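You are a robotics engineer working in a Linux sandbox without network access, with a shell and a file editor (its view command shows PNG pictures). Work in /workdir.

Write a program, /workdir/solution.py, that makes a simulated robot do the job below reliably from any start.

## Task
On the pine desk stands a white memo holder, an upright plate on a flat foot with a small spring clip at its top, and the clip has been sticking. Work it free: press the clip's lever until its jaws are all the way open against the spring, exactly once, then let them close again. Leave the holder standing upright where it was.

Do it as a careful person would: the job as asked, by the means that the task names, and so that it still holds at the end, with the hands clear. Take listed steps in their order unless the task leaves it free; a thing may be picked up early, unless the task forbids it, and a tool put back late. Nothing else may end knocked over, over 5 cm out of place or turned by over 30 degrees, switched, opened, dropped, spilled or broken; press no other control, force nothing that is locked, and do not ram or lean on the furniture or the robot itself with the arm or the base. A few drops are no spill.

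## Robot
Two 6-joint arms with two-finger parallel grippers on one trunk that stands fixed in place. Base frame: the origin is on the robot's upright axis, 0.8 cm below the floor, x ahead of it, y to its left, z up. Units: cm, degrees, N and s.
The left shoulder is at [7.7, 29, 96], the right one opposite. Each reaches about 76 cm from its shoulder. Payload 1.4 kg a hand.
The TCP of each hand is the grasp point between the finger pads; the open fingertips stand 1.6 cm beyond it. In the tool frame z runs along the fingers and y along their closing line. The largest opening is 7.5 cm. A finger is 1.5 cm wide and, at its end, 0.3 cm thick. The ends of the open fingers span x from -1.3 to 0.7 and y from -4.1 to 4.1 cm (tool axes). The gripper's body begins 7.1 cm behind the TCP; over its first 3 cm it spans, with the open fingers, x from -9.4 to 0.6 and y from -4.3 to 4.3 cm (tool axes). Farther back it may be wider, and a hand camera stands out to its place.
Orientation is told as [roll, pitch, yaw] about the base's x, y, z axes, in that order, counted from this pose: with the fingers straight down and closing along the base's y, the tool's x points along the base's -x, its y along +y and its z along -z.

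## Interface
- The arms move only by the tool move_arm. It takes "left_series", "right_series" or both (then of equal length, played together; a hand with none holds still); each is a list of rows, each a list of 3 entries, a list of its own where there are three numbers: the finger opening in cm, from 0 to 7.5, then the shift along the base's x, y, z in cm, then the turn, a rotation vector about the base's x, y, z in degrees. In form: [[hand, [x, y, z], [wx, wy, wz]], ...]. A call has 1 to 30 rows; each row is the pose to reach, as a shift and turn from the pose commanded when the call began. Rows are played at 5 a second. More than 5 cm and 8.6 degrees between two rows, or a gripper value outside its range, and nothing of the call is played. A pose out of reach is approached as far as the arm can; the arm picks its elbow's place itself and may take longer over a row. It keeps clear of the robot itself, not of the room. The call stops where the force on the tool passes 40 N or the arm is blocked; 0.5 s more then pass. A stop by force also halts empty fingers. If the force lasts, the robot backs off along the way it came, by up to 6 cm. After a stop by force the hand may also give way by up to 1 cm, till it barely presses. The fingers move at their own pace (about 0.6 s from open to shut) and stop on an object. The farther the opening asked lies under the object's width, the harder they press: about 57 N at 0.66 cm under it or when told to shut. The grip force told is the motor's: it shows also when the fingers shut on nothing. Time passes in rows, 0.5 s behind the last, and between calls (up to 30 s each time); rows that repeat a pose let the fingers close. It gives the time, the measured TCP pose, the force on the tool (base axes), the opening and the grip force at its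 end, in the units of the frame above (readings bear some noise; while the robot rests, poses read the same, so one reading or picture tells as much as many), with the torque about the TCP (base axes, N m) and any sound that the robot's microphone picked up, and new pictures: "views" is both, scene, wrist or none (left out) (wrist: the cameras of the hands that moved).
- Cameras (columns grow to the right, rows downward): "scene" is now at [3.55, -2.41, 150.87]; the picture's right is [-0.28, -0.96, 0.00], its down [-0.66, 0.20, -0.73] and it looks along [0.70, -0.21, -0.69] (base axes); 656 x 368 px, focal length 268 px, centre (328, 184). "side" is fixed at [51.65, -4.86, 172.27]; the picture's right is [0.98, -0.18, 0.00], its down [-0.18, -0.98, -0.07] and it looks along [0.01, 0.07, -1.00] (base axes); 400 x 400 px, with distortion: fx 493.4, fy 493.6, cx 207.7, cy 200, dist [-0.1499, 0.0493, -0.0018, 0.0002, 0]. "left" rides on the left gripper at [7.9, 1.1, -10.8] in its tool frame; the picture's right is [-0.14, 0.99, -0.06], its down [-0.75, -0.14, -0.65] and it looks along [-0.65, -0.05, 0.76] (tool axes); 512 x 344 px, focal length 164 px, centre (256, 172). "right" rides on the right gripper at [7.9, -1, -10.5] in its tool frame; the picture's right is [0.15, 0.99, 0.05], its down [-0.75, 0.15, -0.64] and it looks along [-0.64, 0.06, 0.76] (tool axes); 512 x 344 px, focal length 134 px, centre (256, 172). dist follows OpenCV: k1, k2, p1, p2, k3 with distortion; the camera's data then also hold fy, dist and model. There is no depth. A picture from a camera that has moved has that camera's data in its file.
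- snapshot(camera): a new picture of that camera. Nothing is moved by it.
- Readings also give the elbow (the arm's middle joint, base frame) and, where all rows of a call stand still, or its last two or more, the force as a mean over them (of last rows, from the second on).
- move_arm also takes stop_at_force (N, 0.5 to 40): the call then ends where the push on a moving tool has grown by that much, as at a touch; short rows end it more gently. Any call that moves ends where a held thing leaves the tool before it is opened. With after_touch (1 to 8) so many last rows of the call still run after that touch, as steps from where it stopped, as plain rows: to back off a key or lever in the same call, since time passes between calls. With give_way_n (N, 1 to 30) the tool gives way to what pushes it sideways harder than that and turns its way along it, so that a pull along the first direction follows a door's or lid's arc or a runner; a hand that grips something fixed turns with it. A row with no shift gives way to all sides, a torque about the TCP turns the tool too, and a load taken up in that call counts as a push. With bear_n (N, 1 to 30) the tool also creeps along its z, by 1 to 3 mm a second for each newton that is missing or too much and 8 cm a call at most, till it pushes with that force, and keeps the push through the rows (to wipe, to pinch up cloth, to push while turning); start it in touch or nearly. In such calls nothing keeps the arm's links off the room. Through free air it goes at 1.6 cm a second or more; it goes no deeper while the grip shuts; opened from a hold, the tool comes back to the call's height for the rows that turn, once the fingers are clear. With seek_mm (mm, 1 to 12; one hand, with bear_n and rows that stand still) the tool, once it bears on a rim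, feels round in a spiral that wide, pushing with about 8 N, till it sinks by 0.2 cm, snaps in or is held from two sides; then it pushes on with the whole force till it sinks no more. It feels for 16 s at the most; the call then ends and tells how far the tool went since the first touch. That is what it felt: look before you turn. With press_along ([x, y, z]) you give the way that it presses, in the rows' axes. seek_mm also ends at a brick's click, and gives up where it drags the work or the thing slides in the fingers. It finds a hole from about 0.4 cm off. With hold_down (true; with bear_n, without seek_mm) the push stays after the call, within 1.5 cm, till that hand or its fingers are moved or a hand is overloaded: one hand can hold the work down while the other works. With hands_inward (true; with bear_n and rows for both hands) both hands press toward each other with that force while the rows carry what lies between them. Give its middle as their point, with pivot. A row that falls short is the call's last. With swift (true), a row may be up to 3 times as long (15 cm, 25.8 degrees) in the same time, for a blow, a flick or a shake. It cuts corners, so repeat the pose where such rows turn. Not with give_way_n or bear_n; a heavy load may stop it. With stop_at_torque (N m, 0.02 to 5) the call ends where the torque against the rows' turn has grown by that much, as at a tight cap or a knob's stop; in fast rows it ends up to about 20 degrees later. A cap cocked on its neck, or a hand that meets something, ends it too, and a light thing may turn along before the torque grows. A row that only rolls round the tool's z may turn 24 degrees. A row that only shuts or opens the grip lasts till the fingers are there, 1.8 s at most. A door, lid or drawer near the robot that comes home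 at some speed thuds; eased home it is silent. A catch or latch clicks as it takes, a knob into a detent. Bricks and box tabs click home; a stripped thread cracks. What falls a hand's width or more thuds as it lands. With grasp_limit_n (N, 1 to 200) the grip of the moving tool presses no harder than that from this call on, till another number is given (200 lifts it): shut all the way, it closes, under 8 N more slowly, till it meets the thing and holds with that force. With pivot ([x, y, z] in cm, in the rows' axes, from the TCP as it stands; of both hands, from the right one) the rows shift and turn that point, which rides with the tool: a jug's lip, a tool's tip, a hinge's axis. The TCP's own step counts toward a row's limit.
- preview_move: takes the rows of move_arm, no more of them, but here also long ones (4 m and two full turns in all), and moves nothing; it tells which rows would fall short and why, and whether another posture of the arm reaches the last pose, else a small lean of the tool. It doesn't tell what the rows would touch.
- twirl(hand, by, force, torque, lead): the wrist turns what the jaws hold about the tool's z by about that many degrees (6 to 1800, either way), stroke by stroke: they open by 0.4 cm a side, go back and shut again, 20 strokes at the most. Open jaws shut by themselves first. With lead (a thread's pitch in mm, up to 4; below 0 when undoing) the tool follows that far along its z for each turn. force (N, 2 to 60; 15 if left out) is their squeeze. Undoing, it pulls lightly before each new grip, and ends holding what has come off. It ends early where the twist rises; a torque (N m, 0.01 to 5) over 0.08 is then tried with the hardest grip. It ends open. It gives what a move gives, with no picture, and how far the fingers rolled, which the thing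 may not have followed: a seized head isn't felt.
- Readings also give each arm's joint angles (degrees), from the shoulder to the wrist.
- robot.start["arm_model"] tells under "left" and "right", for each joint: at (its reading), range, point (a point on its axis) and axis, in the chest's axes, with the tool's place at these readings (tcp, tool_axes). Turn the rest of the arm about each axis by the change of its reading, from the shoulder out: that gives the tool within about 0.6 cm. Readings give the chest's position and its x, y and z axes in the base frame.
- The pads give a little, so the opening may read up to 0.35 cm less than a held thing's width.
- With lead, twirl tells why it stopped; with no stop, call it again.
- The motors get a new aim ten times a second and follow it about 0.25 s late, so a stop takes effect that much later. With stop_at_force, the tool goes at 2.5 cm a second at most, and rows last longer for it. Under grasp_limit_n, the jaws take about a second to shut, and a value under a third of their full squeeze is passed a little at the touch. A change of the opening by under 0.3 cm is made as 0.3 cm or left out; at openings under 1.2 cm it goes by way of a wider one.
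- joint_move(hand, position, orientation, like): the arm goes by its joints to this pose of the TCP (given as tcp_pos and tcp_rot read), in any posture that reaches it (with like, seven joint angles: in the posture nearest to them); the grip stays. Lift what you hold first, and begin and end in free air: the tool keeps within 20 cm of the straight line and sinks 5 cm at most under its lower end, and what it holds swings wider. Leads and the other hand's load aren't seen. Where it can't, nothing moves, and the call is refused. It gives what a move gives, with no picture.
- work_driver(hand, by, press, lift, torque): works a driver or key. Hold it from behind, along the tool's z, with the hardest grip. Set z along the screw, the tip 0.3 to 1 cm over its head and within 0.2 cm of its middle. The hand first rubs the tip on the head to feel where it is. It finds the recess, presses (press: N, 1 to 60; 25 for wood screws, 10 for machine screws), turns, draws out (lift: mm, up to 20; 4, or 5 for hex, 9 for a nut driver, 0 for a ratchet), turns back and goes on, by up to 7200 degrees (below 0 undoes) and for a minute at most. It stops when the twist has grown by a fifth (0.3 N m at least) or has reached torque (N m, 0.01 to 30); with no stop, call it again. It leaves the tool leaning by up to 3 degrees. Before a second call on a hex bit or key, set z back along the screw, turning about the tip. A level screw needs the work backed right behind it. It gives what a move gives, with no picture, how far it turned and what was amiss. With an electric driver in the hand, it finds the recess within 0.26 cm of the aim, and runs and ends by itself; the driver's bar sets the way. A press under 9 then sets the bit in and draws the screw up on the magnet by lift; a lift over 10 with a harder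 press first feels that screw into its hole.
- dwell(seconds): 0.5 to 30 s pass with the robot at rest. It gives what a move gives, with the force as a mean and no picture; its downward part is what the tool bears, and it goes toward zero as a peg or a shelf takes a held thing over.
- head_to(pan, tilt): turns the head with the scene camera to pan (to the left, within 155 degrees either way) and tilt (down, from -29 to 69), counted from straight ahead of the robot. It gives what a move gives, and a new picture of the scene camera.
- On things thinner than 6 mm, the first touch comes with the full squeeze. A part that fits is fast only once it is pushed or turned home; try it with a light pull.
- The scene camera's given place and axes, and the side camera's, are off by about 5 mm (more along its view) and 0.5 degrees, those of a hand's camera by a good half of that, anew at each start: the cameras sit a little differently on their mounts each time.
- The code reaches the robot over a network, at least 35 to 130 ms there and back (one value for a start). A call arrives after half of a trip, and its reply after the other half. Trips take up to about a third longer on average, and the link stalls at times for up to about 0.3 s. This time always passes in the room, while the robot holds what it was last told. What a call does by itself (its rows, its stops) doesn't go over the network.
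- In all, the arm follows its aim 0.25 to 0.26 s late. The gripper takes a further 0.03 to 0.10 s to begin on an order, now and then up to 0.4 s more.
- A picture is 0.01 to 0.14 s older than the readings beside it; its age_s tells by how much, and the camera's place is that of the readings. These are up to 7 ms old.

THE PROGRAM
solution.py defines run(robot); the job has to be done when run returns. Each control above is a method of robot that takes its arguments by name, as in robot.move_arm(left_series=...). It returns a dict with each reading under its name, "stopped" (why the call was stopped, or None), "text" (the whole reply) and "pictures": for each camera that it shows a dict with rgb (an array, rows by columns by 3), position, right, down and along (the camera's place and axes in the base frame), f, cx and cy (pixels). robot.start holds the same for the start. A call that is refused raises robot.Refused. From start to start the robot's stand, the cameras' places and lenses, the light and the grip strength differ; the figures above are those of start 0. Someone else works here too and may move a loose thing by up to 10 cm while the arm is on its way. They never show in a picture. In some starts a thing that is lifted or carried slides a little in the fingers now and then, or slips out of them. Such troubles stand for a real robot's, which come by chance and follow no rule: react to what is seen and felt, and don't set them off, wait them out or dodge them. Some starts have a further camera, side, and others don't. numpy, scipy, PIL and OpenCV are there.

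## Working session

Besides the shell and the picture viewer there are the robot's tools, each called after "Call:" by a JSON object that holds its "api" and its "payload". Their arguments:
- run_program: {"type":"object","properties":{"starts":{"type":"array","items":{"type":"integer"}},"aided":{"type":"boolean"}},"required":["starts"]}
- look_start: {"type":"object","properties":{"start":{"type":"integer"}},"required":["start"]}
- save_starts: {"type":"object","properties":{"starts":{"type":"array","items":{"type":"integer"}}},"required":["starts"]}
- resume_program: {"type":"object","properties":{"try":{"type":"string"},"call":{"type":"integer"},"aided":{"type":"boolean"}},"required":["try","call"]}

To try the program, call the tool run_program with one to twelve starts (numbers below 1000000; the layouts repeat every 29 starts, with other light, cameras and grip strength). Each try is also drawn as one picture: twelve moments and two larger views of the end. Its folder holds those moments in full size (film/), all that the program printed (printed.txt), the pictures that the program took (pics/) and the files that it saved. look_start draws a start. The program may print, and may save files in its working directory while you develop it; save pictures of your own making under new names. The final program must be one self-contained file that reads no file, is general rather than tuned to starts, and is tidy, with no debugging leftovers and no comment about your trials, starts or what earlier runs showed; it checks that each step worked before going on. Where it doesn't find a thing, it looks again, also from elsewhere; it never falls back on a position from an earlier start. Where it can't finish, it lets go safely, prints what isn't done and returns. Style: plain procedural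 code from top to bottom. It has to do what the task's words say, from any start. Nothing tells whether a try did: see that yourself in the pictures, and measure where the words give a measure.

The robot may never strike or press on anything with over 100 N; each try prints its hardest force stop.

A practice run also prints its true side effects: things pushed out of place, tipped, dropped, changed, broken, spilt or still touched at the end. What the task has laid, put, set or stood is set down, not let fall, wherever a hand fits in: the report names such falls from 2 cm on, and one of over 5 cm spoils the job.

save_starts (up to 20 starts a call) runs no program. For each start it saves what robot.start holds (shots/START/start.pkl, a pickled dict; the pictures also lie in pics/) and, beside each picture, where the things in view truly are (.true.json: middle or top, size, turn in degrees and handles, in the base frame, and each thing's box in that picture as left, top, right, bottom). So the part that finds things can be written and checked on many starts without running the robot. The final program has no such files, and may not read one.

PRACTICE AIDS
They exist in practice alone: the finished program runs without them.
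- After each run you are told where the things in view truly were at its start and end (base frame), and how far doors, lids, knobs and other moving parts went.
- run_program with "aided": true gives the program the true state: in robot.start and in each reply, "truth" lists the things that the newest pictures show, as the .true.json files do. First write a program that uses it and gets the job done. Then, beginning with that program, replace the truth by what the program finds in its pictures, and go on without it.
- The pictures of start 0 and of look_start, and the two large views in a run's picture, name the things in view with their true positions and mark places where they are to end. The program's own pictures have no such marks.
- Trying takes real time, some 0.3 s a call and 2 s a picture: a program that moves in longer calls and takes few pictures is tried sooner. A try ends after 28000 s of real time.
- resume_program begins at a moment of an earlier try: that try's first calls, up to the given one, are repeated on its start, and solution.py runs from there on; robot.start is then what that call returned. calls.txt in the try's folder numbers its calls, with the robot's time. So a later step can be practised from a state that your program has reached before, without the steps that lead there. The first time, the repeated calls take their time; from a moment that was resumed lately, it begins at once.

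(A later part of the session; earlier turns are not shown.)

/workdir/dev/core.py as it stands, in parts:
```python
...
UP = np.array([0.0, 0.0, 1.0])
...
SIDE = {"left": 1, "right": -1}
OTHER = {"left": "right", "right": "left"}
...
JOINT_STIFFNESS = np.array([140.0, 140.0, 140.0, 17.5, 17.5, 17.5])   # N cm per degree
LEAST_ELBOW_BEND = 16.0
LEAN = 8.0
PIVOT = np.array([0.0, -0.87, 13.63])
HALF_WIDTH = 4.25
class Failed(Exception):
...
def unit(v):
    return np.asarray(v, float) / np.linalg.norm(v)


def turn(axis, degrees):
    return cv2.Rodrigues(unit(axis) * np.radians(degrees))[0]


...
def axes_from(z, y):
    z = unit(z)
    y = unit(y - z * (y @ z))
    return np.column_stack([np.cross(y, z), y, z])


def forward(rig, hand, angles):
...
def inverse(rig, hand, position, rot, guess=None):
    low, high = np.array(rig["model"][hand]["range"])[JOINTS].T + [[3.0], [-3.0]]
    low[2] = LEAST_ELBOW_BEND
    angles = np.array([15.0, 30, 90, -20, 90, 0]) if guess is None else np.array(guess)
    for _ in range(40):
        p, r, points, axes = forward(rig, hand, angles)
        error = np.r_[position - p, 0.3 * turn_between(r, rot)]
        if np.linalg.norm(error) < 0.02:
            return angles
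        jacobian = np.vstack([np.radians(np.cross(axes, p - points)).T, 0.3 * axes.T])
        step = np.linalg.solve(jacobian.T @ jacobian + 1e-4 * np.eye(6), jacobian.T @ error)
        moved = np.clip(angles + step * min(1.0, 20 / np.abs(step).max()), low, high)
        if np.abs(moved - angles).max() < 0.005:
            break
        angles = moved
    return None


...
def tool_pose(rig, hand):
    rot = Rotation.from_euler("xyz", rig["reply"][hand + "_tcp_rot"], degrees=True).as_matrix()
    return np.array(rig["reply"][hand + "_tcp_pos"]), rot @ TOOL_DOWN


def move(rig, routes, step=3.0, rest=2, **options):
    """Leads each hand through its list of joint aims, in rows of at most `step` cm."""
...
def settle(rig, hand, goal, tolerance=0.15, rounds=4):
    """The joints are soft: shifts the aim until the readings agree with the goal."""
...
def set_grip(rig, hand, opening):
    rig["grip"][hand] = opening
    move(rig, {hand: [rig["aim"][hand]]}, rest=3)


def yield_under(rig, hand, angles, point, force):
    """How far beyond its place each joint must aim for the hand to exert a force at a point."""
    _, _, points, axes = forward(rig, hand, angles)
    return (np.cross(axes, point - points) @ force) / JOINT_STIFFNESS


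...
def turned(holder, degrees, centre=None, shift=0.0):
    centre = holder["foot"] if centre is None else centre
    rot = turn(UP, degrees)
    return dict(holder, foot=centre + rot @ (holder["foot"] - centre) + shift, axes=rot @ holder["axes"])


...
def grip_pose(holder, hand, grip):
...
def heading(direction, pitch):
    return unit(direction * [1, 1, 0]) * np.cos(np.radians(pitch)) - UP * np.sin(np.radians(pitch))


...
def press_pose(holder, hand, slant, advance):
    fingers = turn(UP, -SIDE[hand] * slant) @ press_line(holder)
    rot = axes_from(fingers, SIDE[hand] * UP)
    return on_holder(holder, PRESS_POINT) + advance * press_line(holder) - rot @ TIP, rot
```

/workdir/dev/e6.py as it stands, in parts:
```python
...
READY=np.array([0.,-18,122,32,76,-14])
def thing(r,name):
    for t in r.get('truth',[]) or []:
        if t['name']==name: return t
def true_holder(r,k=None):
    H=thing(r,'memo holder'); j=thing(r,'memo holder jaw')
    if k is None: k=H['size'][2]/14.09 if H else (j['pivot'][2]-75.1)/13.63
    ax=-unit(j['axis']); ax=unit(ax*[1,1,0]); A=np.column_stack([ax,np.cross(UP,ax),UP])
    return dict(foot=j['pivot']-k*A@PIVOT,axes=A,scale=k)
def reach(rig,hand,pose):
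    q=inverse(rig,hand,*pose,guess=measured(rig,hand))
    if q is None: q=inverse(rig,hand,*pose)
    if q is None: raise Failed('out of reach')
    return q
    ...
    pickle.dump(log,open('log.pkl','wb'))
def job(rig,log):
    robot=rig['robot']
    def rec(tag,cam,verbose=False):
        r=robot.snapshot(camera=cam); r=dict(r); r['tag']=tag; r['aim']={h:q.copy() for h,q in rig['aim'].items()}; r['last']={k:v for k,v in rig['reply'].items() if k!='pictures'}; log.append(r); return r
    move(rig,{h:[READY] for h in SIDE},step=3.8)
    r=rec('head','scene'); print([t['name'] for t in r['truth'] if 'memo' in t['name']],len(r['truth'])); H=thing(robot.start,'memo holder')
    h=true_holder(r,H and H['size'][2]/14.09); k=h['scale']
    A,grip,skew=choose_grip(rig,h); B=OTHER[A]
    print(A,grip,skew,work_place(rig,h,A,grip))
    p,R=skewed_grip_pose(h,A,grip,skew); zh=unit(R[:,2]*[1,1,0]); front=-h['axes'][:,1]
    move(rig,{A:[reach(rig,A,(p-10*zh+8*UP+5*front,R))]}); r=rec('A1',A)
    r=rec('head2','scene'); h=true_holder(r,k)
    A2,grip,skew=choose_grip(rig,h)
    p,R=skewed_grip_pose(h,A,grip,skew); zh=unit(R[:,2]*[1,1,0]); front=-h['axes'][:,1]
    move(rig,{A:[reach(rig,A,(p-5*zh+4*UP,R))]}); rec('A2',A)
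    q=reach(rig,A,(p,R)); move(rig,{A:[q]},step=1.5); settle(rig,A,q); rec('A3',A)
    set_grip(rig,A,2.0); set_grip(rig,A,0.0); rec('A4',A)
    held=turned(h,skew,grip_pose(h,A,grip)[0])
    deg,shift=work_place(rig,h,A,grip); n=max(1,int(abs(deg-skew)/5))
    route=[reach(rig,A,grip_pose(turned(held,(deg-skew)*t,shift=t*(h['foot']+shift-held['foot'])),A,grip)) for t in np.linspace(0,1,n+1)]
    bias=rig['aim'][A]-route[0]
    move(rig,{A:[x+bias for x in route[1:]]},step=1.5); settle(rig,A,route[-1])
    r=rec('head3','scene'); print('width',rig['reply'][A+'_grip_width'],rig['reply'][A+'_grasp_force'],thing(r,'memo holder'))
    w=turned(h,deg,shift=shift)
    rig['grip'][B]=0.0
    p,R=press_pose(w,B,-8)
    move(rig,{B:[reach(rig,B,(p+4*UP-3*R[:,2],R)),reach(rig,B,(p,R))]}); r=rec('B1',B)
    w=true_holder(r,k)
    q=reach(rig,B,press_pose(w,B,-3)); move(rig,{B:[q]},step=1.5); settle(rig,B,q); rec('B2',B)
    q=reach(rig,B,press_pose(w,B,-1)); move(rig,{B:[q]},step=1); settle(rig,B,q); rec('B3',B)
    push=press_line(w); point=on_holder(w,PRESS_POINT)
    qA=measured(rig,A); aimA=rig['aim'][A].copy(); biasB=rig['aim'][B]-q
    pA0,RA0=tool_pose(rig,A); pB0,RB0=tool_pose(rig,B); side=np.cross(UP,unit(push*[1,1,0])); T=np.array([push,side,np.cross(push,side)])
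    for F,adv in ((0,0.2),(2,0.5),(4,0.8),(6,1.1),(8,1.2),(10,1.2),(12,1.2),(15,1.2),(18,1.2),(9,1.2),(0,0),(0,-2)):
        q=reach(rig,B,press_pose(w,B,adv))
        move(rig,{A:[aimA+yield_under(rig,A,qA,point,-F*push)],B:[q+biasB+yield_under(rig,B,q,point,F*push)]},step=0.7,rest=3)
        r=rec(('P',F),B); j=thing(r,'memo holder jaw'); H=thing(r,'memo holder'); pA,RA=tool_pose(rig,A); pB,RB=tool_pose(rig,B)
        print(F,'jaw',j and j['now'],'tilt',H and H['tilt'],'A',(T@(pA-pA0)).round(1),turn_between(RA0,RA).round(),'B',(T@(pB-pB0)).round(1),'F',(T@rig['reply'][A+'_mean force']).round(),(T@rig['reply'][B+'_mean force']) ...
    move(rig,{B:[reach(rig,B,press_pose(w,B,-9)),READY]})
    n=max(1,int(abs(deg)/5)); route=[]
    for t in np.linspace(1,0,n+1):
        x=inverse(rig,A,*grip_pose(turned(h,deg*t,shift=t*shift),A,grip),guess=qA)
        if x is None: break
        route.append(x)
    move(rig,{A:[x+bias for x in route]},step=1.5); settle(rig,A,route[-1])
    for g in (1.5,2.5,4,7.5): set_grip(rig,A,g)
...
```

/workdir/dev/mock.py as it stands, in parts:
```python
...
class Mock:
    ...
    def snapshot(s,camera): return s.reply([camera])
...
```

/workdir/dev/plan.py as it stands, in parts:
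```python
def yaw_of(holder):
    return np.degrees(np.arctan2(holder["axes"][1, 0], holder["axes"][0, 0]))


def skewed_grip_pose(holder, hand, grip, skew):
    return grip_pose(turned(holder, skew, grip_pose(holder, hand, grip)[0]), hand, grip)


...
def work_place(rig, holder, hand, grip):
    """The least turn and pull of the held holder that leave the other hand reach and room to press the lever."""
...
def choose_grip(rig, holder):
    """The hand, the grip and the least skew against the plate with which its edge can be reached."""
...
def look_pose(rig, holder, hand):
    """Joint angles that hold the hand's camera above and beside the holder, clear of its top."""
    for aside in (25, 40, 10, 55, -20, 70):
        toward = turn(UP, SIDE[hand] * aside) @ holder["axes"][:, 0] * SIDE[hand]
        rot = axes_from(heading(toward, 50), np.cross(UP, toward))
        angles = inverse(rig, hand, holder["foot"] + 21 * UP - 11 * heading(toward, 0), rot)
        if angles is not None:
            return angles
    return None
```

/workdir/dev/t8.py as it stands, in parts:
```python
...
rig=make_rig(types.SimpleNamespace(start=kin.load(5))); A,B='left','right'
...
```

```bash
cd /workdir/dev; python - <<'E'
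s=open('plan.py').read()
a=s.index('    for aside in (25')
s=s[:a]+'''    for distance, pitch in ((11, 50), (14, 46), (17, 42), (21, 38), (26, 34)):
        for aside in (25, 10, 40, -15, 55):
            toward = turn(UP, SIDE[hand] * aside) @ holder["axes"][:, 0] * SIDE[hand]
            rot = axes_from(heading(toward, pitch), np.cross(UP, toward))
            angles = inverse(rig, hand, holder["foot"] + 21 * UP - distance * heading(toward, 0), rot)
            if angles is not None:
                return angles
    return None
'''
open('plan.py','w').write(s)
s=open('e6.py').read()
a=s.index('def job')
s=s[:a]+'''def job(rig,log):
    robot=rig['robot']
    def rec(tag,cam,verbose=False):
        r=dict(robot.snapshot(camera=cam)); r['tag']=tag; r['last']={k:v for k,v in rig['reply'].items() if k!='pictures'}; r['guess']=cur[0]; r['hand']=cur[1]; log.append(r); return r
    cur=[None,None]
    move(rig,{h:[READY] for h in SIDE},step=3.8)
    r=rec('head','scene'); H=thing(robot.start,'memo holder')
    if not thing(r,'memo holder jaw'): r=robot.start
    h=true_holder(r,H and H['size'][2]/14.09); k=h['scale']
    A,grip,skew=choose_grip(rig,h); B=OTHER[A]; cur=[h,A]
    rig['grip'][B]=0.0
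    move(rig,{A:[look_pose(rig,h,A)],B:[READY]}); r=rec('A1',A); rec('B0',B)
    if thing(r,'memo holder jaw'):
        h2=true_holder(r,k)
        if np.linalg.norm(h2['foot']-h['foot'])>0.3: print('moved at A1',h2['foot']-h['foot']); h=h2; A2,grip,skew=choose_grip(rig,h); cur[0]=h
    p,R=skewed_grip_pose(h,A,grip,skew); zh=unit(R[:,2]*[1,1,0])
    move(rig,{A:[reach(rig,A,(p-8*zh+7*UP,R)),reach(rig,A,(p-7*zh+2.5*UP,R))]}); r=rec('A2',A)
    if thing(r,'memo holder jaw') and np.linalg.norm(true_holder(r,k)['foot']-h['foot'])>0.3: print('moved at A2',true_holder(r,k)['foot']-h['foot']); return
    p=p+0.5*UP-0.5*zh
    q=reach(rig,A,(p,R)); move(rig,{A:[q]},step=1.5); settle(rig,A,q,rounds=2); rec('A3',A)
    set_grip(rig,A,2.0); set_grip(rig,A,0.0)
    held=turned(h,skew,grip_pose(h,A,grip)[0]); h=dict(h,foot=h['foot']+0.5*UP-0.5*zh); held['foot']=held['foot']+0.5*UP-0.5*zh
    deg,pull,slant,gap=work_place(rig,h,A,grip); shift=np.array([-pull,0,0]); n=max(1,int(abs(deg-skew)/5))
    route=[reach(rig,A,grip_pose(turned(held,(deg-skew)*t,shift=t*(h['foot']+shift-held['foot'])),A,grip)) for t in np.linspace(0,1,n+1)]
    bias=rig['aim'][A]-route[0]
    down=lambda x:yield_under(rig,A,x,forward(rig,A,x)[0],-2.0*UP)
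    move(rig,{A:[x+bias+down(x) for x in route]},step=1.5)
    w=turned(h,deg,shift=shift-0.5*UP); cur[0]=w
    p,R=press_pose(w,B,slant,-7)
    move(rig,{B:[reach(rig,B,(p+5*UP-3*R[:,2],R)),reach(rig,B,(p,R))]}); r=rec('B1',B)
    H=thing(r,'memo holder'); print(A,grip[0],skew,deg,rig['reply'][A+'_grip_width'],H and (H['tilt'],(np.array(H['centre'][:2])-w['foot'][:2]).round(1).tolist(),round(H['yaw']-yaw_of(w))))
    q=reach(rig,B,press_pose(w,B,slant,-3)); move(rig,{B:[q]},step=1.5); rec('B2',B)
    move(rig,{B:[reach(rig,B,(p,R)),reach(rig,B,(p+5*UP-3*R[:,2],R)),READY]},step=3.8)
    move(rig,{A:[x+bias+down(x) for x in route[::-1]]+[route[0]+bias]},step=1.5)
    for g in (1.5,2.5,4,7.5): set_grip(rig,A,g)
    p,R=tool_pose(rig,A); zh=unit(R[:,2]*[1,1,0])
    move(rig,{A:[reach(rig,A,(p-4*zh+3*UP,R)),reach(rig,A,(p-8*zh+8*UP,R)),READY]},step=3.8)
'''
open('e8.py','w').write(s)
E
cat core.py plan.py e8.py > ../solution.py; python mock.py $(seq 0 21) 23 24 26 27 28 2>&1 | grep -v '^left\|^right' | tr '\n' ';' | cut -c1-1500
```

```text
ok 0 23 calls 173 rows;ok 1 23 calls 217 rows;ok 2 23 calls 169 rows;FAILED out of reach;ok 3 5 calls 46 rows;ok 4 25 calls 223 rows;ok 5 24 calls 229 rows;ok 6 23 calls 166 rows;ok 7 23 calls 181 rows;ok 8 23 calls 182 rows;ok 9 23 calls 172 rows;ok 10 23 calls 180 rows;ok 11 23 calls 204 rows;ok 12 23 calls 174 rows;ok 13 23 calls 167 rows;ok 14 23 calls 182 rows;FAILED out of reach;ok 15 5 calls 44 rows;ok 16 23 calls 180 rows;FAILED out of reach;ok 17 5 calls 46 rows;FAILED out of reach;ok 18 5 calls 42 rows;ok 19 23 calls 203 rows;ok 20 23 calls 179 rows;ok 21 23 calls 179 rows;ok 23 23 calls 209 rows;ok 24 23 calls 180 rows;ok 26 23 calls 197 rows;ok 27 23 calls 225 rows;ok 28 23 calls 174 rows;
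```

```bash
cd /workdir/dev; cat >> plan.py <<'E'


def standoff(rig, holder, hand, grip, skew, back, up):
    """Joint angles for the open hand, drawn back from its grip and raised."""
    for extra in range(0, 31, 3):
        position, rot = skewed_grip_pose(holder, hand, grip, skew + SIDE[hand] * extra)
        angles = inverse(rig, hand, position - back * heading(rot[:, 2], 0) + up * UP, rot)
        if angles is not None:
            return angles
    raise Failed("the holder's edge is out of reach")
E
python - <<'E'
s=open('core.py').read()
s=s.replace("    low[2] = LEAST_ELBOW_BEND\n","    low[[2, 4]] = LEAST_ELBOW_BEND, LEAST_WRIST_BEND\n").replace("LEAST_ELBOW_BEND = 16.0\n","LEAST_ELBOW_BEND = 16.0\nLEAST_WRIST_BEND = 11.0\n")
open('core.py','w').write(s)
s=open('e8.py').read()
s=s.replace("[reach(rig,A,(p-8*zh+7*UP,R)),reach(rig,A,(p-7*zh+2.5*UP,R))]","[standoff(rig,h,A,grip,skew,8,7),standoff(rig,h,A,grip,skew,6,2.5)]")
s=s.replace("[reach(rig,A,(p-4*zh+3*UP,R)),reach(rig,A,(p-8*zh+8*UP,R)),READY]","[standoff(rig,h,A,grip,skew,4,3),standoff(rig,h,A,grip,skew,8,8),READY]")
open('e8.py','w').write(s)
E
cat core.py plan.py e8.py > ../solution.py; python mock.py $(seq 0 21) 23 24 26 27 28 2>&1 | grep -v '^left\|^right' | tr '\n' ';' | cut -c1-1500
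```

```text
ok 0 23 calls 172 rows;ok 1 23 calls 217 rows;ok 2 23 calls 168 rows;ok 3 23 calls 167 rows;ok 4 25 calls 222 rows;ok 5 24 calls 229 rows;ok 6 23 calls 165 rows;ok 7 23 calls 182 rows;ok 8 23 calls 182 rows;ok 9 23 calls 171 rows;ok 10 23 calls 180 rows;ok 11 23 calls 203 rows;ok 12 23 calls 173 rows;ok 13 23 calls 166 rows;ok 14 23 calls 181 rows;FAILED out of reach;ok 15 7 calls 56 rows;ok 16 23 calls 179 rows;ok 17 23 calls 167 rows;ok 18 23 calls 159 rows;ok 19 23 calls 203 rows;ok 20 23 calls 179 rows;ok 21 23 calls 179 rows;ok 23 23 calls 208 rows;ok 24 23 calls 180 rows;ok 26 23 calls 196 rows;ok 27 23 calls 224 rows;ok 28 23 calls 174 rows;
```

Call:
{"api": "run_program", "payload": {"starts": [30,32,33,41,43,17,53,27], "aided": true}}

```text
start 30: the program ran to its end; ended at 53 s after 24 calls; force stops 0; side effects: none; picture: runs/017_start30/film.png
truly, at the start (base frame, cm): memo holder jaw middle [69.0, 1.2, 89.5], turned to -0.0 degrees (shut 0.0, open 25.0); blue phone stand back rest middle [59.7, -26.7, 79.9], turned to 27.0 degrees (shut 10.0, open 84.0)
truly, at the end (base frame, cm): memo holder jaw middle [69.5, 1.4, 89.5], turned to -0.0 degrees (shut 0.0, open 25.0); blue phone stand back rest middle [59.7, -26.7, 79.9], turned to 27.0 degrees (shut 10.0, open 84.0); mouse middle [53.5, -40.9, 77.1], turned -109.0 degrees; mouse left button middle [56.5, -40.8, 78.1], slid to -0.0 (shut 0.0, open 0.2); mouse pad middle [52.7, -40.2, 75.2], turned -134.0 degrees; mouse right button middle [55.8, -42.9, 78.1], slid to -0.0 (shut 0.0, open 0.2); blue phone stand middle [59.8, -26.7, 75.7], turned -131.0 degrees; address book middle [39.5, -52.4, 75.6], turned -129.0 degrees; answering machine page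 key middle [66.8, -35.7, 78.5], slid to -0.0 (shut 0.0, open 0.2); pine desk right first drawer middle [41.0, -36.5, 63.9], slid to 0.0 (shut 0.0, open 40.0); answering machine erase key middle [68.9, -34.2, 78.5], slid to -0.0 (shut 0.0, open 0.2); answering machine play key middle [71.0, -32.6, 78.5], slid to -0.0 (shut 0.0, open 0.2); cordless phone middle [72.6, -39.2, 84.0], turned -144.0 degrees; keyboard number pad three key middle [71.3, -24.2, 77.0], slid to -0.0 (shut 0.0, open 0.3); keyboard number pad six key middle [72.6, -25.5, 77.0], slid to -0.0 (shut 0.0, open 0.3); answering machine middle [71.0, -37.1, 78.0], turned -144.0 degrees
truly, parts that move: memo holder jaw turns from 0 (shut) to 25 (open) degrees: -0 at the start, -0 to -0 on the way, -0 at the end; blue phone stand back rest turns from 10 (shut) to 84 (open) degrees: 27 at the start, 27 to 27 on the way, 27 at the end; mouse left button slides from 0 (shut) to 2 (open) mm: -0 at the start, -0 to -0 on the way, -0 at the end; mouse right button slides from 0 (shut) to 2 (open) mm: -0 at the start, -0 to -0 on the way, -0 at the end; answering machine page key slides from 0 (shut) to 2 (open) mm: -0 at the start, -0 to -0 on the way, -0 at the end; pine desk right first drawer slides from 0 (shut) to 400 (open) mm: 0 at the start, 0 to 0 on the way, 0 at the end; answering machine erase key slides from 0 (shut) to 2 (open) mm: -0 at the start, -0 to -0 on the way, -0 at the end; answering machine play key slides from 0 (shut) to 2 (open) mm: -0 at the start, -0 to -0 on the way, -0 at the end
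left 25.0 0 -55 0.36 (0, [-0.1, -1.8], 2)

start 32: the program ran to its end; ended at 44 s after 25 calls; force stops 0; side effects: none; picture: runs/017_start32/film.png
truly, at the start (base frame, cm): memo holder jaw middle [66.7, 10.7, 88.5], turned to -0.0 degrees (shut 0.0, open 25.0); blue phone stand back rest middle [60.3, -21.4, 80.1], turned to 27.0 degrees (shut 10.0, open 84.0); mouse middle [49.6, -33.4, 77.3], turned -127.0 degrees; mouse pad middle [49.1, -32.5, 75.5], turned -152.0 degrees; memo holder middle [67.5, 10.9, 81.9], turned -79.0 degrees; blue phone stand middle [60.2, -21.4, 76.0], turned 160.0 degrees; pine desk right first drawer middle [41.4, -29.5, 64.2], slid to 0.0 (shut 0.0, open 40.0)
truly, at the end (base frame, cm): memo holder jaw middle [66.5, 10.6, 88.5], turned to -0.0 degrees (shut 0.0, open 25.0); mouse middle [49.6, -33.4, 77.3], turned -127.0 degrees; mouse right button middle [51.2, -36.0, 78.3], slid to -0.0 (shut 0.0, open 0.2); mouse left button middle [52.6, -34.2, 78.3], slid to -0.0 (shut 0.0, open 0.2); mouse pad middle [49.1, -32.5, 75.5], turned -152.0 degrees; blue phone stand back rest middle [60.3, -21.4, 80.1], turned to 27.0 degrees (shut 10.0, open 84.0); address book middle [40.1, -45.4, 75.9], turned -128.0 degrees; blue phone stand middle [60.2, -21.4, 76.0], turned 160.0 degrees; memo pad middle [49.7, -52.9, 77.9], turned -139.0 degrees; pine desk right first drawer middle [41.4, -29.5, 64.2], slid to 0.0 (shut 0.0, open 40.0); postcard box middle [49.8, -52.6, 76.4], turned -129.0 degrees; memo holder middle [67.3, 10.7, 81.9], turned -78.0 degrees; cordless phone middle [73.0, -31.8, 84.3], turned -143.0 degrees; puzzle pad middle [70.4, -42.5, 83.8], turned -148.0 degrees; ballpoint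 pen middle [58.9, -55.2, 82.5], turned -134.0 degrees; ballpoint pen middle [57.8, -56.3, 82.5], turned -134.0 degrees
truly, parts that move: memo holder jaw turns from 0 (shut) to 25 (open) degrees: -0 at the start, -0 to -0 on the way, -0 at the end; blue phone stand back rest turns from 10 (shut) to 84 (open) degrees: 27 at the start, 27 to 27 on the way, 27 at the end; pine desk right first drawer slides from 0 (shut) to 400 (open) mm: 0 at the start, 0 to 0 on the way, 0 at the end; keyboard space key slides from 0 (shut) to 3 (open) mm: -0 at the start, -0 to -0 on the way, -0 at the end; keyboard left key slides from 0 (shut) to 3 (open) mm: -0 at the start, -0 to -0 on the way, -0 at the end; keyboard comma key slides from 0 (shut) to 3 (open) mm: -0 at the start, -0 to -0 on the way, -0 at the end; keyboard stop key slides from 0 (shut) to 3 (open) mm: -0 at the start, -0 to -0 on the way, -0 at the end; keyboard m key slides from 0 (shut) to 3 (open) mm: -0 at the start, -0 to -0 on the way, -0 at the end
left 10.0 0 5 0.29 (0, [0.2, -0.6], -1)

start 33: the program ran to its end; ended at 55 s after 26 calls; force stops 0; side effects: none; picture: runs/017_start33/film.png
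truly, at the start (base frame, cm): memo holder jaw middle [70.0, 10.4, 87.2], turned to -0.0 degrees (shut 0.0, open 25.0); blue phone stand back rest middle [63.0, -20.1, 78.7], turned to 27.0 degrees (shut 10.0, open 84.0); blue phone stand middle [63.0, -20.1, 74.7], turned -94.0 degrees; mouse middle [56.6, -34.8, 76.2], turned -119.0 degrees; mouse pad middle [56.1, -34.0, 74.3], turned -144.0 degrees; pine desk right first drawer middle [44.9, -30.9, 63.0], slid to 0.0 (shut 0.0, open 40.0); mouse left button middle [59.6, -35.2, 77.1], slid to -0.0 (shut 0.0, open 0.2); mouse right button middle [58.5, -37.1, 77.1], slid to -0.0 (shut 0.0, open 0.2); address book middle [44.7, -46.9, 74.7], turned -124.0 degrees
truly, at the end (base frame, cm): memo holder jaw middle [70.3, 10.9, 87.2], turned to -0.0 degrees (shut 0.0, open 25.0); mouse middle [56.6, -34.8, 76.2], turned -119.0 degrees; mouse pad middle [56.1, -34.0, 74.3], turned -144.0 degrees; mouse right button middle [58.5, -37.1, 77.1], slid to -0.0 (shut 0.0, open 0.2); mouse left button middle [59.6, -35.2, 77.1], slid to -0.0 (shut 0.0, open 0.2); blue phone stand back rest middle [63.0, -20.1, 78.7], turned to 27.0 degrees (shut 10.0, open 84.0); address book middle [44.7, -46.9, 74.7], turned -124.0 degrees; blue phone stand middle [63.0, -20.1, 74.7], turned -94.0 degrees; pine desk right first drawer middle [44.9, -30.9, 63.0], slid to 0.0 (shut 0.0, open 40.0); answering machine page key middle [70.6, -27.9, 77.6], slid to -0.0 (shut 0.0, open 0.2); memo pad middle [54.9, -53.7, 76.9], turned -135.0 degrees; cordless phone end key middle [75.0, -30.8, 84.9], slid to -0.0 (shut 0.0, open 0.1); postcard box middle [55.0, -53.3, 75.2], turned -125.0 degrees; answering machine erase key middle [72.5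, -26.2, 77.6], slid to -0.0 (shut 0.0, open 0.2); cordless phone call key middle [76.7, -29.3, 84.9], slid to -0.0 (shut 0.0, open 0.1); memo holder middle [70.0, 11.7, 80.6], turned 18.0 degrees
truly, parts that move: memo holder jaw turns from 0 (shut) to 25 (open) degrees: -0 at the start, -0 to -0 on the way, -0 at the end; blue phone stand back rest turns from 10 (shut) to 84 (open) degrees: 27 at the start, 27 to 27 on the way, 27 at the end; pine desk right first drawer slides from 0 (shut) to 400 (open) mm: 0 at the start, 0 to 0 on the way, 0 at the end; mouse left button slides from 0 (shut) to 2 (open) mm: -0 at the start, -0 to -0 on the way, -0 at the end; mouse right button slides from 0 (shut) to 2 (open) mm: -0 at the start, -0 to -0 on the way, -0 at the end; answering machine page key slides from 0 (shut) to 2 (open) mm: -0 at the start, -0 to -0 on the way, -0 at the end; cordless phone end key slides from 0 (shut) to 1 (open) mm: -0 at the start, -0 to -0 on the way, -0 at the end; answering machine erase key slides from 0 (shut) to 2 (open) mm: -0 at the start, -0 to -0 on the way, -0 at the end
left 25.0 0 -70 0.3 (2, [-0.2, -1.5], -2)

start 41: the program ran to its end; ended at 44 s after 25 calls; force stops 0; side effects: none; picture: runs/017_start41/film.png
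truly, at the start (base frame, cm): memo holder jaw middle [69.2, 2.3, 87.9], turned to -0.0 degrees (shut 0.0, open 25.0); blue phone stand back rest middle [58.0, -28.0, 79.6], turned to 27.0 degrees (shut 10.0, open 84.0); blue phone stand middle [58.0, -28.0, 75.5], turned -103.0 degrees; mouse middle [50.5, -40.6, 77.0], turned -114.0 degrees; mouse pad middle [49.8, -39.9, 75.1], turned -139.0 degrees; mouse left button middle [53.6, -40.8, 77.9], slid to -0.0 (shut 0.0, open 0.2); pine desk right first drawer middle [38.5, -35.2, 63.8], slid to 0.0 (shut 0.0, open 40.0); mouse right button middle [52.7, -42.8, 77.9], slid to -0.0 (shut 0.0, open 0.2)
truly, at the end (base frame, cm): memo holder jaw middle [69.3, 2.2, 87.9], turned to -0.0 degrees (shut 0.0, open 25.0); blue phone stand back rest middle [58.0, -28.0, 79.6], turned to 27.0 degrees (shut 10.0, open 84.0); mouse middle [50.5, -40.6, 77.0], turned -114.0 degrees; mouse left button middle [53.6, -40.8, 77.9], slid to -0.0 (shut 0.0, open 0.2); mouse pad middle [49.8, -39.9, 75.1], turned -139.0 degrees; mouse right button middle [52.7, -42.8, 77.9], slid to -0.0 (shut 0.0, open 0.2); blue phone stand middle [58.0, -28.0, 75.5], turned -103.0 degrees; address book middle [35.6, -50.9, 75.5], turned -134.0 degrees; answering machine page key middle [64.3, -36.6, 78.4], slid to -0.0 (shut 0.0, open 0.2); cordless phone end key middle [68.2, -40.1, 85.7], slid to -0.0 (shut 0.0, open 0.1); answering machine erase key middle [66.5, -35.2, 78.4], slid to -0.0 (shut 0.0, open 0.2); cordless phone middle [69.7, -40.5, 83.9], turned -149.0 degrees; pine desk right first drawer middle [38.5, -35.2, 63.8], slid to 0.0 (shut 0.0, open 40.0); answering machine play key middle [68.8, -33.9, 78.4], slid to -0.0 (shut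 0.0, open 0.2); keyboard number pad three key middle [69.7, -25.5, 76.9], slid to -0.0 (shut 0.0, open 0.3); answering machine middle [68.4, -38.3, 77.9], turned -149.0 degrees
truly, parts that move: memo holder jaw turns from 0 (shut) to 25 (open) degrees: -0 at the start, -0 to -0 on the way, -0 at the end; blue phone stand back rest turns from 10 (shut) to 84 (open) degrees: 27 at the start, 27 to 27 on the way, 27 at the end; mouse left button slides from 0 (shut) to 2 (open) mm: -0 at the start, -0 to -0 on the way, -0 at the end; pine desk right first drawer slides from 0 (shut) to 400 (open) mm: 0 at the start, 0 to 0 on the way, 0 at the end; mouse right button slides from 0 (shut) to 2 (open) mm: -0 at the start, -0 to -0 on the way, -0 at the end; answering machine page key slides from 0 (shut) to 2 (open) mm: -0 at the start, -0 to -0 on the way, -0 at the end; answering machine erase key slides from 0 (shut) to 2 (open) mm: -0 at the start, -0 to -0 on the way, -0 at the end; answering machine play key slides from 0 (shut) to 2 (open) mm: -0 at the start, -0 to -0 on the way, -0 at the end
left 5.0 18 20 0.0 (0, [0.2, -0.5], -20)

start 43: the program ran to its end; ended at 48 s after 25 calls; force stops 0; side effects: none; picture: runs/017_start43/film.png
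truly, at the start (base frame, cm): memo holder jaw middle [75.2, -1.6, 87.7], turned to -0.0 degrees (shut 0.0, open 25.0); mouse middle [53.7, -42.4, 76.7], turned -105.0 degrees; mouse pad middle [52.9, -41.7, 74.8], turned -130.0 degrees; blue phone stand back rest middle [66.2, -31.3, 79.4], turned to 27.0 degrees (shut 10.0, open 84.0)
truly, at the end (base frame, cm): memo holder jaw middle [75.9, -1.7, 87.7], turned to -0.0 degrees (shut 0.0, open 25.0); mouse middle [53.7, -42.4, 76.7], turned -105.0 degrees; mouse left button middle [56.7, -42.0, 77.7], slid to -0.0 (shut 0.0, open 0.2); mouse pad middle [52.9, -41.7, 74.8], turned -130.0 degrees; mouse right button middle [56.2, -44.2, 77.7], slid to -0.0 (shut 0.0, open 0.2); blue phone stand back rest middle [66.2, -31.3, 79.4], turned to 27.0 degrees (shut 10.0, open 84.0); blue phone stand middle [66.2, -31.3, 75.3], turned -154.0 degrees; address book middle [42.8, -55.0, 75.2], turned -132.0 degrees; pine desk right first drawer middle [45.2, -39.2, 63.6], slid to 0.0 (shut 0.0, open 40.0); answering machine play key middle [75.4, -37.0, 78.1], slid to -0.0 (shut 0.0, open 0.2); keyboard number pad three key middle [76.1, -28.6, 76.6], slid to -0.0 (shut 0.0, open 0.3); cordless phone middle [76.6, -43.7, 83.6], turned -147.0 degrees
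truly, parts that move: memo holder jaw turns from 0 (shut) to 25 (open) degrees: -0 at the start, -0 to -0 on the way, -0 at the end; blue phone stand back rest turns from 10 (shut) to 84 (open) degrees: 27 at the start, 27 to 27 on the way, 27 at the end; pine desk right first drawer slides from 0 (shut) to 400 (open) mm: 0 at the start, 0 to 0 on the way, 0 at the end; answering machine play key slides from 0 (shut) to 2 (open) mm: -0 at the start, -0 to -0 on the way, -0 at the end; keyboard number pad three key slides from 0 (shut) to 3 (open) mm: -0 at the start, -0 to -0 on the way, -0 at the end; keyboard left key slides from 0 (shut) to 3 (open) mm: -0 at the start, -0 to -0 on the way, -0 at the end; keyboard down key slides from 0 (shut) to 3 (open) mm: -0 at the start, -0 to -0 on the way, -0 at the end; keyboard right key slides from 0 (shut) to 3 (open) mm: -0 at the start, -0 to -0 on the way, -0 at the end
left 5.0 12 5 0.27 (1, [1.2, -0.5], 1)

start 17: the program ran to its end; ended at 44 s after 25 calls; force stops 0; side effects: none; picture: runs/017_start17/film.png
truly, at the start (base frame, cm): memo holder jaw middle [63.1, -2.8, 88.5], turned to -0.0 degrees (shut 0.0, open 25.0); blue phone stand back rest middle [54.2, -30.6, 79.4], turned to 27.0 degrees (shut 10.0, open 84.0); blue phone stand middle [54.2, -30.7, 75.4], turned -174.0 degrees; mouse middle [41.4, -43.9, 76.8], turned -154.0 degrees; mouse pad middle [41.4, -42.9, 74.9], turned -179.0 degrees; memo holder middle [64.0, -2.9, 81.6], turned -99.0 degrees; pine desk right first drawer middle [33.8, -38.8, 63.7], slid to 0.0 (shut 0.0, open 40.0); keyboard number pad three key middle [65.2, -29.5, 76.7], slid to -0.0 (shut 0.0, open 0.3); keyboard number pad zero key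 middle [66.9, -25.6, 76.7], slid to -0.0 (shut 0.0, open 0.3)
truly, at the end (base frame, cm): memo holder jaw middle [63.5, -2.4, 88.5], turned to -0.0 degrees (shut 0.0, open 25.0); blue phone stand back rest middle [54.2, -30.6, 79.4], turned to 27.0 degrees (shut 10.0, open 84.0); mouse middle [41.4, -43.9, 76.8], turned -154.0 degrees; blue phone stand middle [54.2, -30.7, 75.4], turned -174.0 degrees; mouse pad middle [41.4, -42.9, 74.9], turned -179.0 degrees; answering machine page key middle [59.6, -40.5, 78.2], slid to -0.0 (shut 0.0, open 0.2); cordless phone end key middle [63.5, -44.2, 85.5], slid to -0.0 (shut 0.0, open 0.1); answering machine erase key middle [61.9, -39.2, 78.2], slid to -0.0 (shut 0.0, open 0.2); answering machine play key middle [64.1, -37.9, 78.2], slid to -0.0 (shut 0.0, open 0.2); keyboard number pad three key middle [65.2, -29.5, 76.7], slid to -0.0 (shut 0.0, open 0.3); cordless phone middle [65.0, -44.6, 83.7], turned -150.0 degrees; keyboard number pad two key middle [66.6, -28.3, 76.7], slid to -0.0 (shut 0.0, open 0.3); keyboard number pad six key middle [66.4, -31.0, 76.7], slid to -0.0 (shut 0.0, open 0.3); keyboard number pad zero key middle [66.9, -25.6, 76.7], slid to -0.0 (shut 0.0, open 0.3); keyboard number pad five key middle [67.9, -29.8, 76.7], slid to -0.0 (shut 0.0, open 0.3); keyboard number pad one key middle [68.1, -27.1, 76.7], slid to -0.0 (shut 0.0, open 0.3)
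truly, parts that move: memo holder jaw turns from 0 (shut) to 25 (open) degrees: -0 at the start, -0 to -0 on the way, -0 at the end; blue phone stand back rest turns from 10 (shut) to 84 (open) degrees: 27 at the start, 27 to 27 on the way, 27 at the end; pine desk right first drawer slides from 0 (shut) to 400 (open) mm: 0 at the start, 0 to 0 on the way, 0 at the end; keyboard number pad three key slides from 0 (shut) to 3 (open) mm: -0 at the start, -0 to -0 on the way, -0 at the end; keyboard number pad zero key slides from 0 (shut) to 3 (open) mm: -0 at the start, -0 to -0 on the way, -0 at the end; keyboard number pad two key slides from 0 (shut) to 3 (open) mm: -0 at the start, -0 to -0 on the way, -0 at the end; keyboard number pad six key slides from 0 (shut) to 3 (open) mm: -0 at the start, -0 to -0 on the way, -0 at the end; keyboard number pad five key slides from 0 (shut) to 3 (open) mm: -0 at the start, -0 to -0 on the way, -0 at the end
right 20.0 0 -5 0.31 (0, [0.9, 0.7], -1)

start 53: the program ran to its end; ended at 47 s after 25 calls; force stops 0; side effects: none; picture: runs/017_start53/film.png
truly, at the start (base frame, cm): memo holder jaw middle [71.8, 6.9, 89.4], turned to -0.0 degrees (shut 0.0, open 25.0)
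truly, at the end (base frame, cm): memo holder jaw middle [73.0, 6.6, 89.4], turned to -0.0 degrees (shut 0.0, open 25.0); mouse middle [54.8, -34.9, 76.9], turned -131.0 degrees; mouse right button middle [56.2, -37.6, 77.8], slid to -0.0 (shut 0.0, open 0.2); mouse pad middle [54.3, -33.9, 75.0], turned -156.0 degrees; mouse left button middle [57.6, -35.9, 77.8], slid to -0.0 (shut 0.0, open 0.2); blue phone stand back rest middle [63.9, -22.3, 79.4], turned to 27.0 degrees (shut 10.0, open 84.0); address book middle [44.1, -48.5, 75.3], turned -128.0 degrees; blue phone stand middle [64.0, -22.3, 75.4], turned -156.0 degrees; answering machine page key middle [71.0, -31.1, 78.3], slid to -0.0 (shut 0.0, open 0.2); memo pad middle [53.9, -55.9, 77.4], turned -139.0 degrees; cordless phone end key middle [75.3, -34.2, 85.6], slid to -0.0 (shut 0.0, open 0.1); postcard box middle [53.9, -55.5, 75.9], turned -129.0 degrees; answering machine erase key middle [73.1, -29.5, 78.3], slid to -0.0 (shut 0.0, open 0.2); cordless phone call key middle [77.0, -32.8, 85.6], slid to -0.0 (shut 0.0, open 0.1); cordless phone middle [76.8, -34.4, 83.8], turned -143.0 degrees; answering machine play key middle [75.1, -27.9, 78.3], slid to -0.0 (shut 0.0, open 0.2)
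truly, parts that move: memo holder jaw turns from 0 (shut) to 25 (open) degrees: -0 at the start, -0 to -0 on the way, -0 at the end; mouse right button slides from 0 (shut) to 2 (open) mm: -0 at the start, -0 to -0 on the way, -0 at the end; mouse left button slides from 0 (shut) to 2 (open) mm: -0 at the start, -0 to -0 on the way, -0 at the end; blue phone stand back rest turns from 10 (shut) to 84 (open) degrees: 27 at the start, 27 to 27 on the way, 27 at the end; pine desk right first drawer slides from 0 (shut) to 400 (open) mm: 0 at the start, 0 to 0 on the way, 0 at the end; answering machine page key slides from 0 (shut) to 2 (open) mm: -0 at the start, -0 to -0 on the way, -0 at the end; cordless phone end key slides from 0 (shut) to 1 (open) mm: -0 at the start, -0 to -0 on the way, -0 at the end; answering machine erase key slides from 0 (shut) to 2 (open) mm: -0 at the start, -0 to -0 on the way, -0 at the end
left 5.0 20 20 0.32 (2, [0.8, -0.2], 1)

start 27: the program ran to its end; ended at 56 s after 25 calls; force stops 0; side effects: none; picture: runs/017_start27/film.png
truly, at the start (base frame, cm): memo holder jaw middle [72.1, -2.4, 88.9], turned to -0.0 degrees (shut 0.0, open 25.0); blue phone stand back rest middle [60.4, -31.0, 79.8], turned to 27.0 degrees (shut 10.0, open 84.0); blue phone stand middle [60.4, -31.0, 75.7], turned 168.0 degrees
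truly, at the end (base frame, cm): memo holder jaw middle [72.4, -1.8, 88.9], turned to -0.0 degrees (shut 0.0, open 25.0); blue phone stand back rest middle [60.4, -31.0, 79.8], turned to 27.0 degrees (shut 10.0, open 84.0); blue phone stand middle [60.4, -31.0, 75.7], turned 168.0 degrees; mouse left button middle [59.2, -45.6, 78.1], slid to -0.0 (shut 0.0, open 0.2); mouse middle [56.8, -47.5, 77.2], turned -74.0 degrees; mouse pad middle [55.9, -47.4, 75.3], turned -99.0 degrees; mouse right button middle [59.8, -47.8, 78.1], slid to -0.0 (shut 0.0, open 0.2); address book middle [37.5, -54.9, 75.7], turned -134.0 degrees; answering machine page key middle [66.3, -40.6, 78.6], slid to -0.0 (shut 0.0, open 0.2); cordless phone end key middle [70.2, -44.2, 85.9], slid to -0.0 (shut 0.0, open 0.1); answering machine erase key middle [68.5, -39.3, 78.6], slid to -0.0 (shut 0.0, open 0.2); pine desk right first drawer middle [40.5, -39.2, 64.0], slid to 0.0 (shut 0.0, open 40.0); answering machine play key middle [70.7, -37.9, 78.6], slid to -0.0 (shut 0.0, open 0.2); cordless phone middle [71.7, -44.6, 84.1], turned -149.0 degrees; keyboard number pad three key middle [71.7, -29.6, 77.1], slid to -0.0 (shut 0.0, open 0.3); keyboard number pad two key middle [73.1, -28.3, 77.1], slid to -0.0 (shut 0.0, open 0.3)
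truly, parts that move: memo holder jaw turns from 0 (shut) to 25 (open) degrees: -0 at the start, -0 to -0 on the way, -0 at the end; blue phone stand back rest turns from 10 (shut) to 84 (open) degrees: 27 at the start, 27 to 27 on the way, 27 at the end; mouse left button slides from 0 (shut) to 2 (open) mm: -0 at the start, -0 to -0 on the way, -0 at the end; mouse right button slides from 0 (shut) to 2 (open) mm: -0 at the start, -0 to -0 on the way, -0 at the end; answering machine page key slides from 0 (shut) to 2 (open) mm: -0 at the start, -0 to -0 on the way, -0 at the end; pine desk right first drawer slides from 0 (shut) to 400 (open) mm: 0 at the start, 0 to 0 on the way, 0 at the end; answering machine erase key slides from 0 (shut) to 2 (open) mm: -0 at the start, -0 to -0 on the way, -0 at the end; answering machine play key slides from 0 (shut) to 2 (open) mm: -0 at the start, -0 to -0 on the way, -0 at the end
left 25.0 0 -60 0.32 (0, [0.2, 0.4], 0)
```

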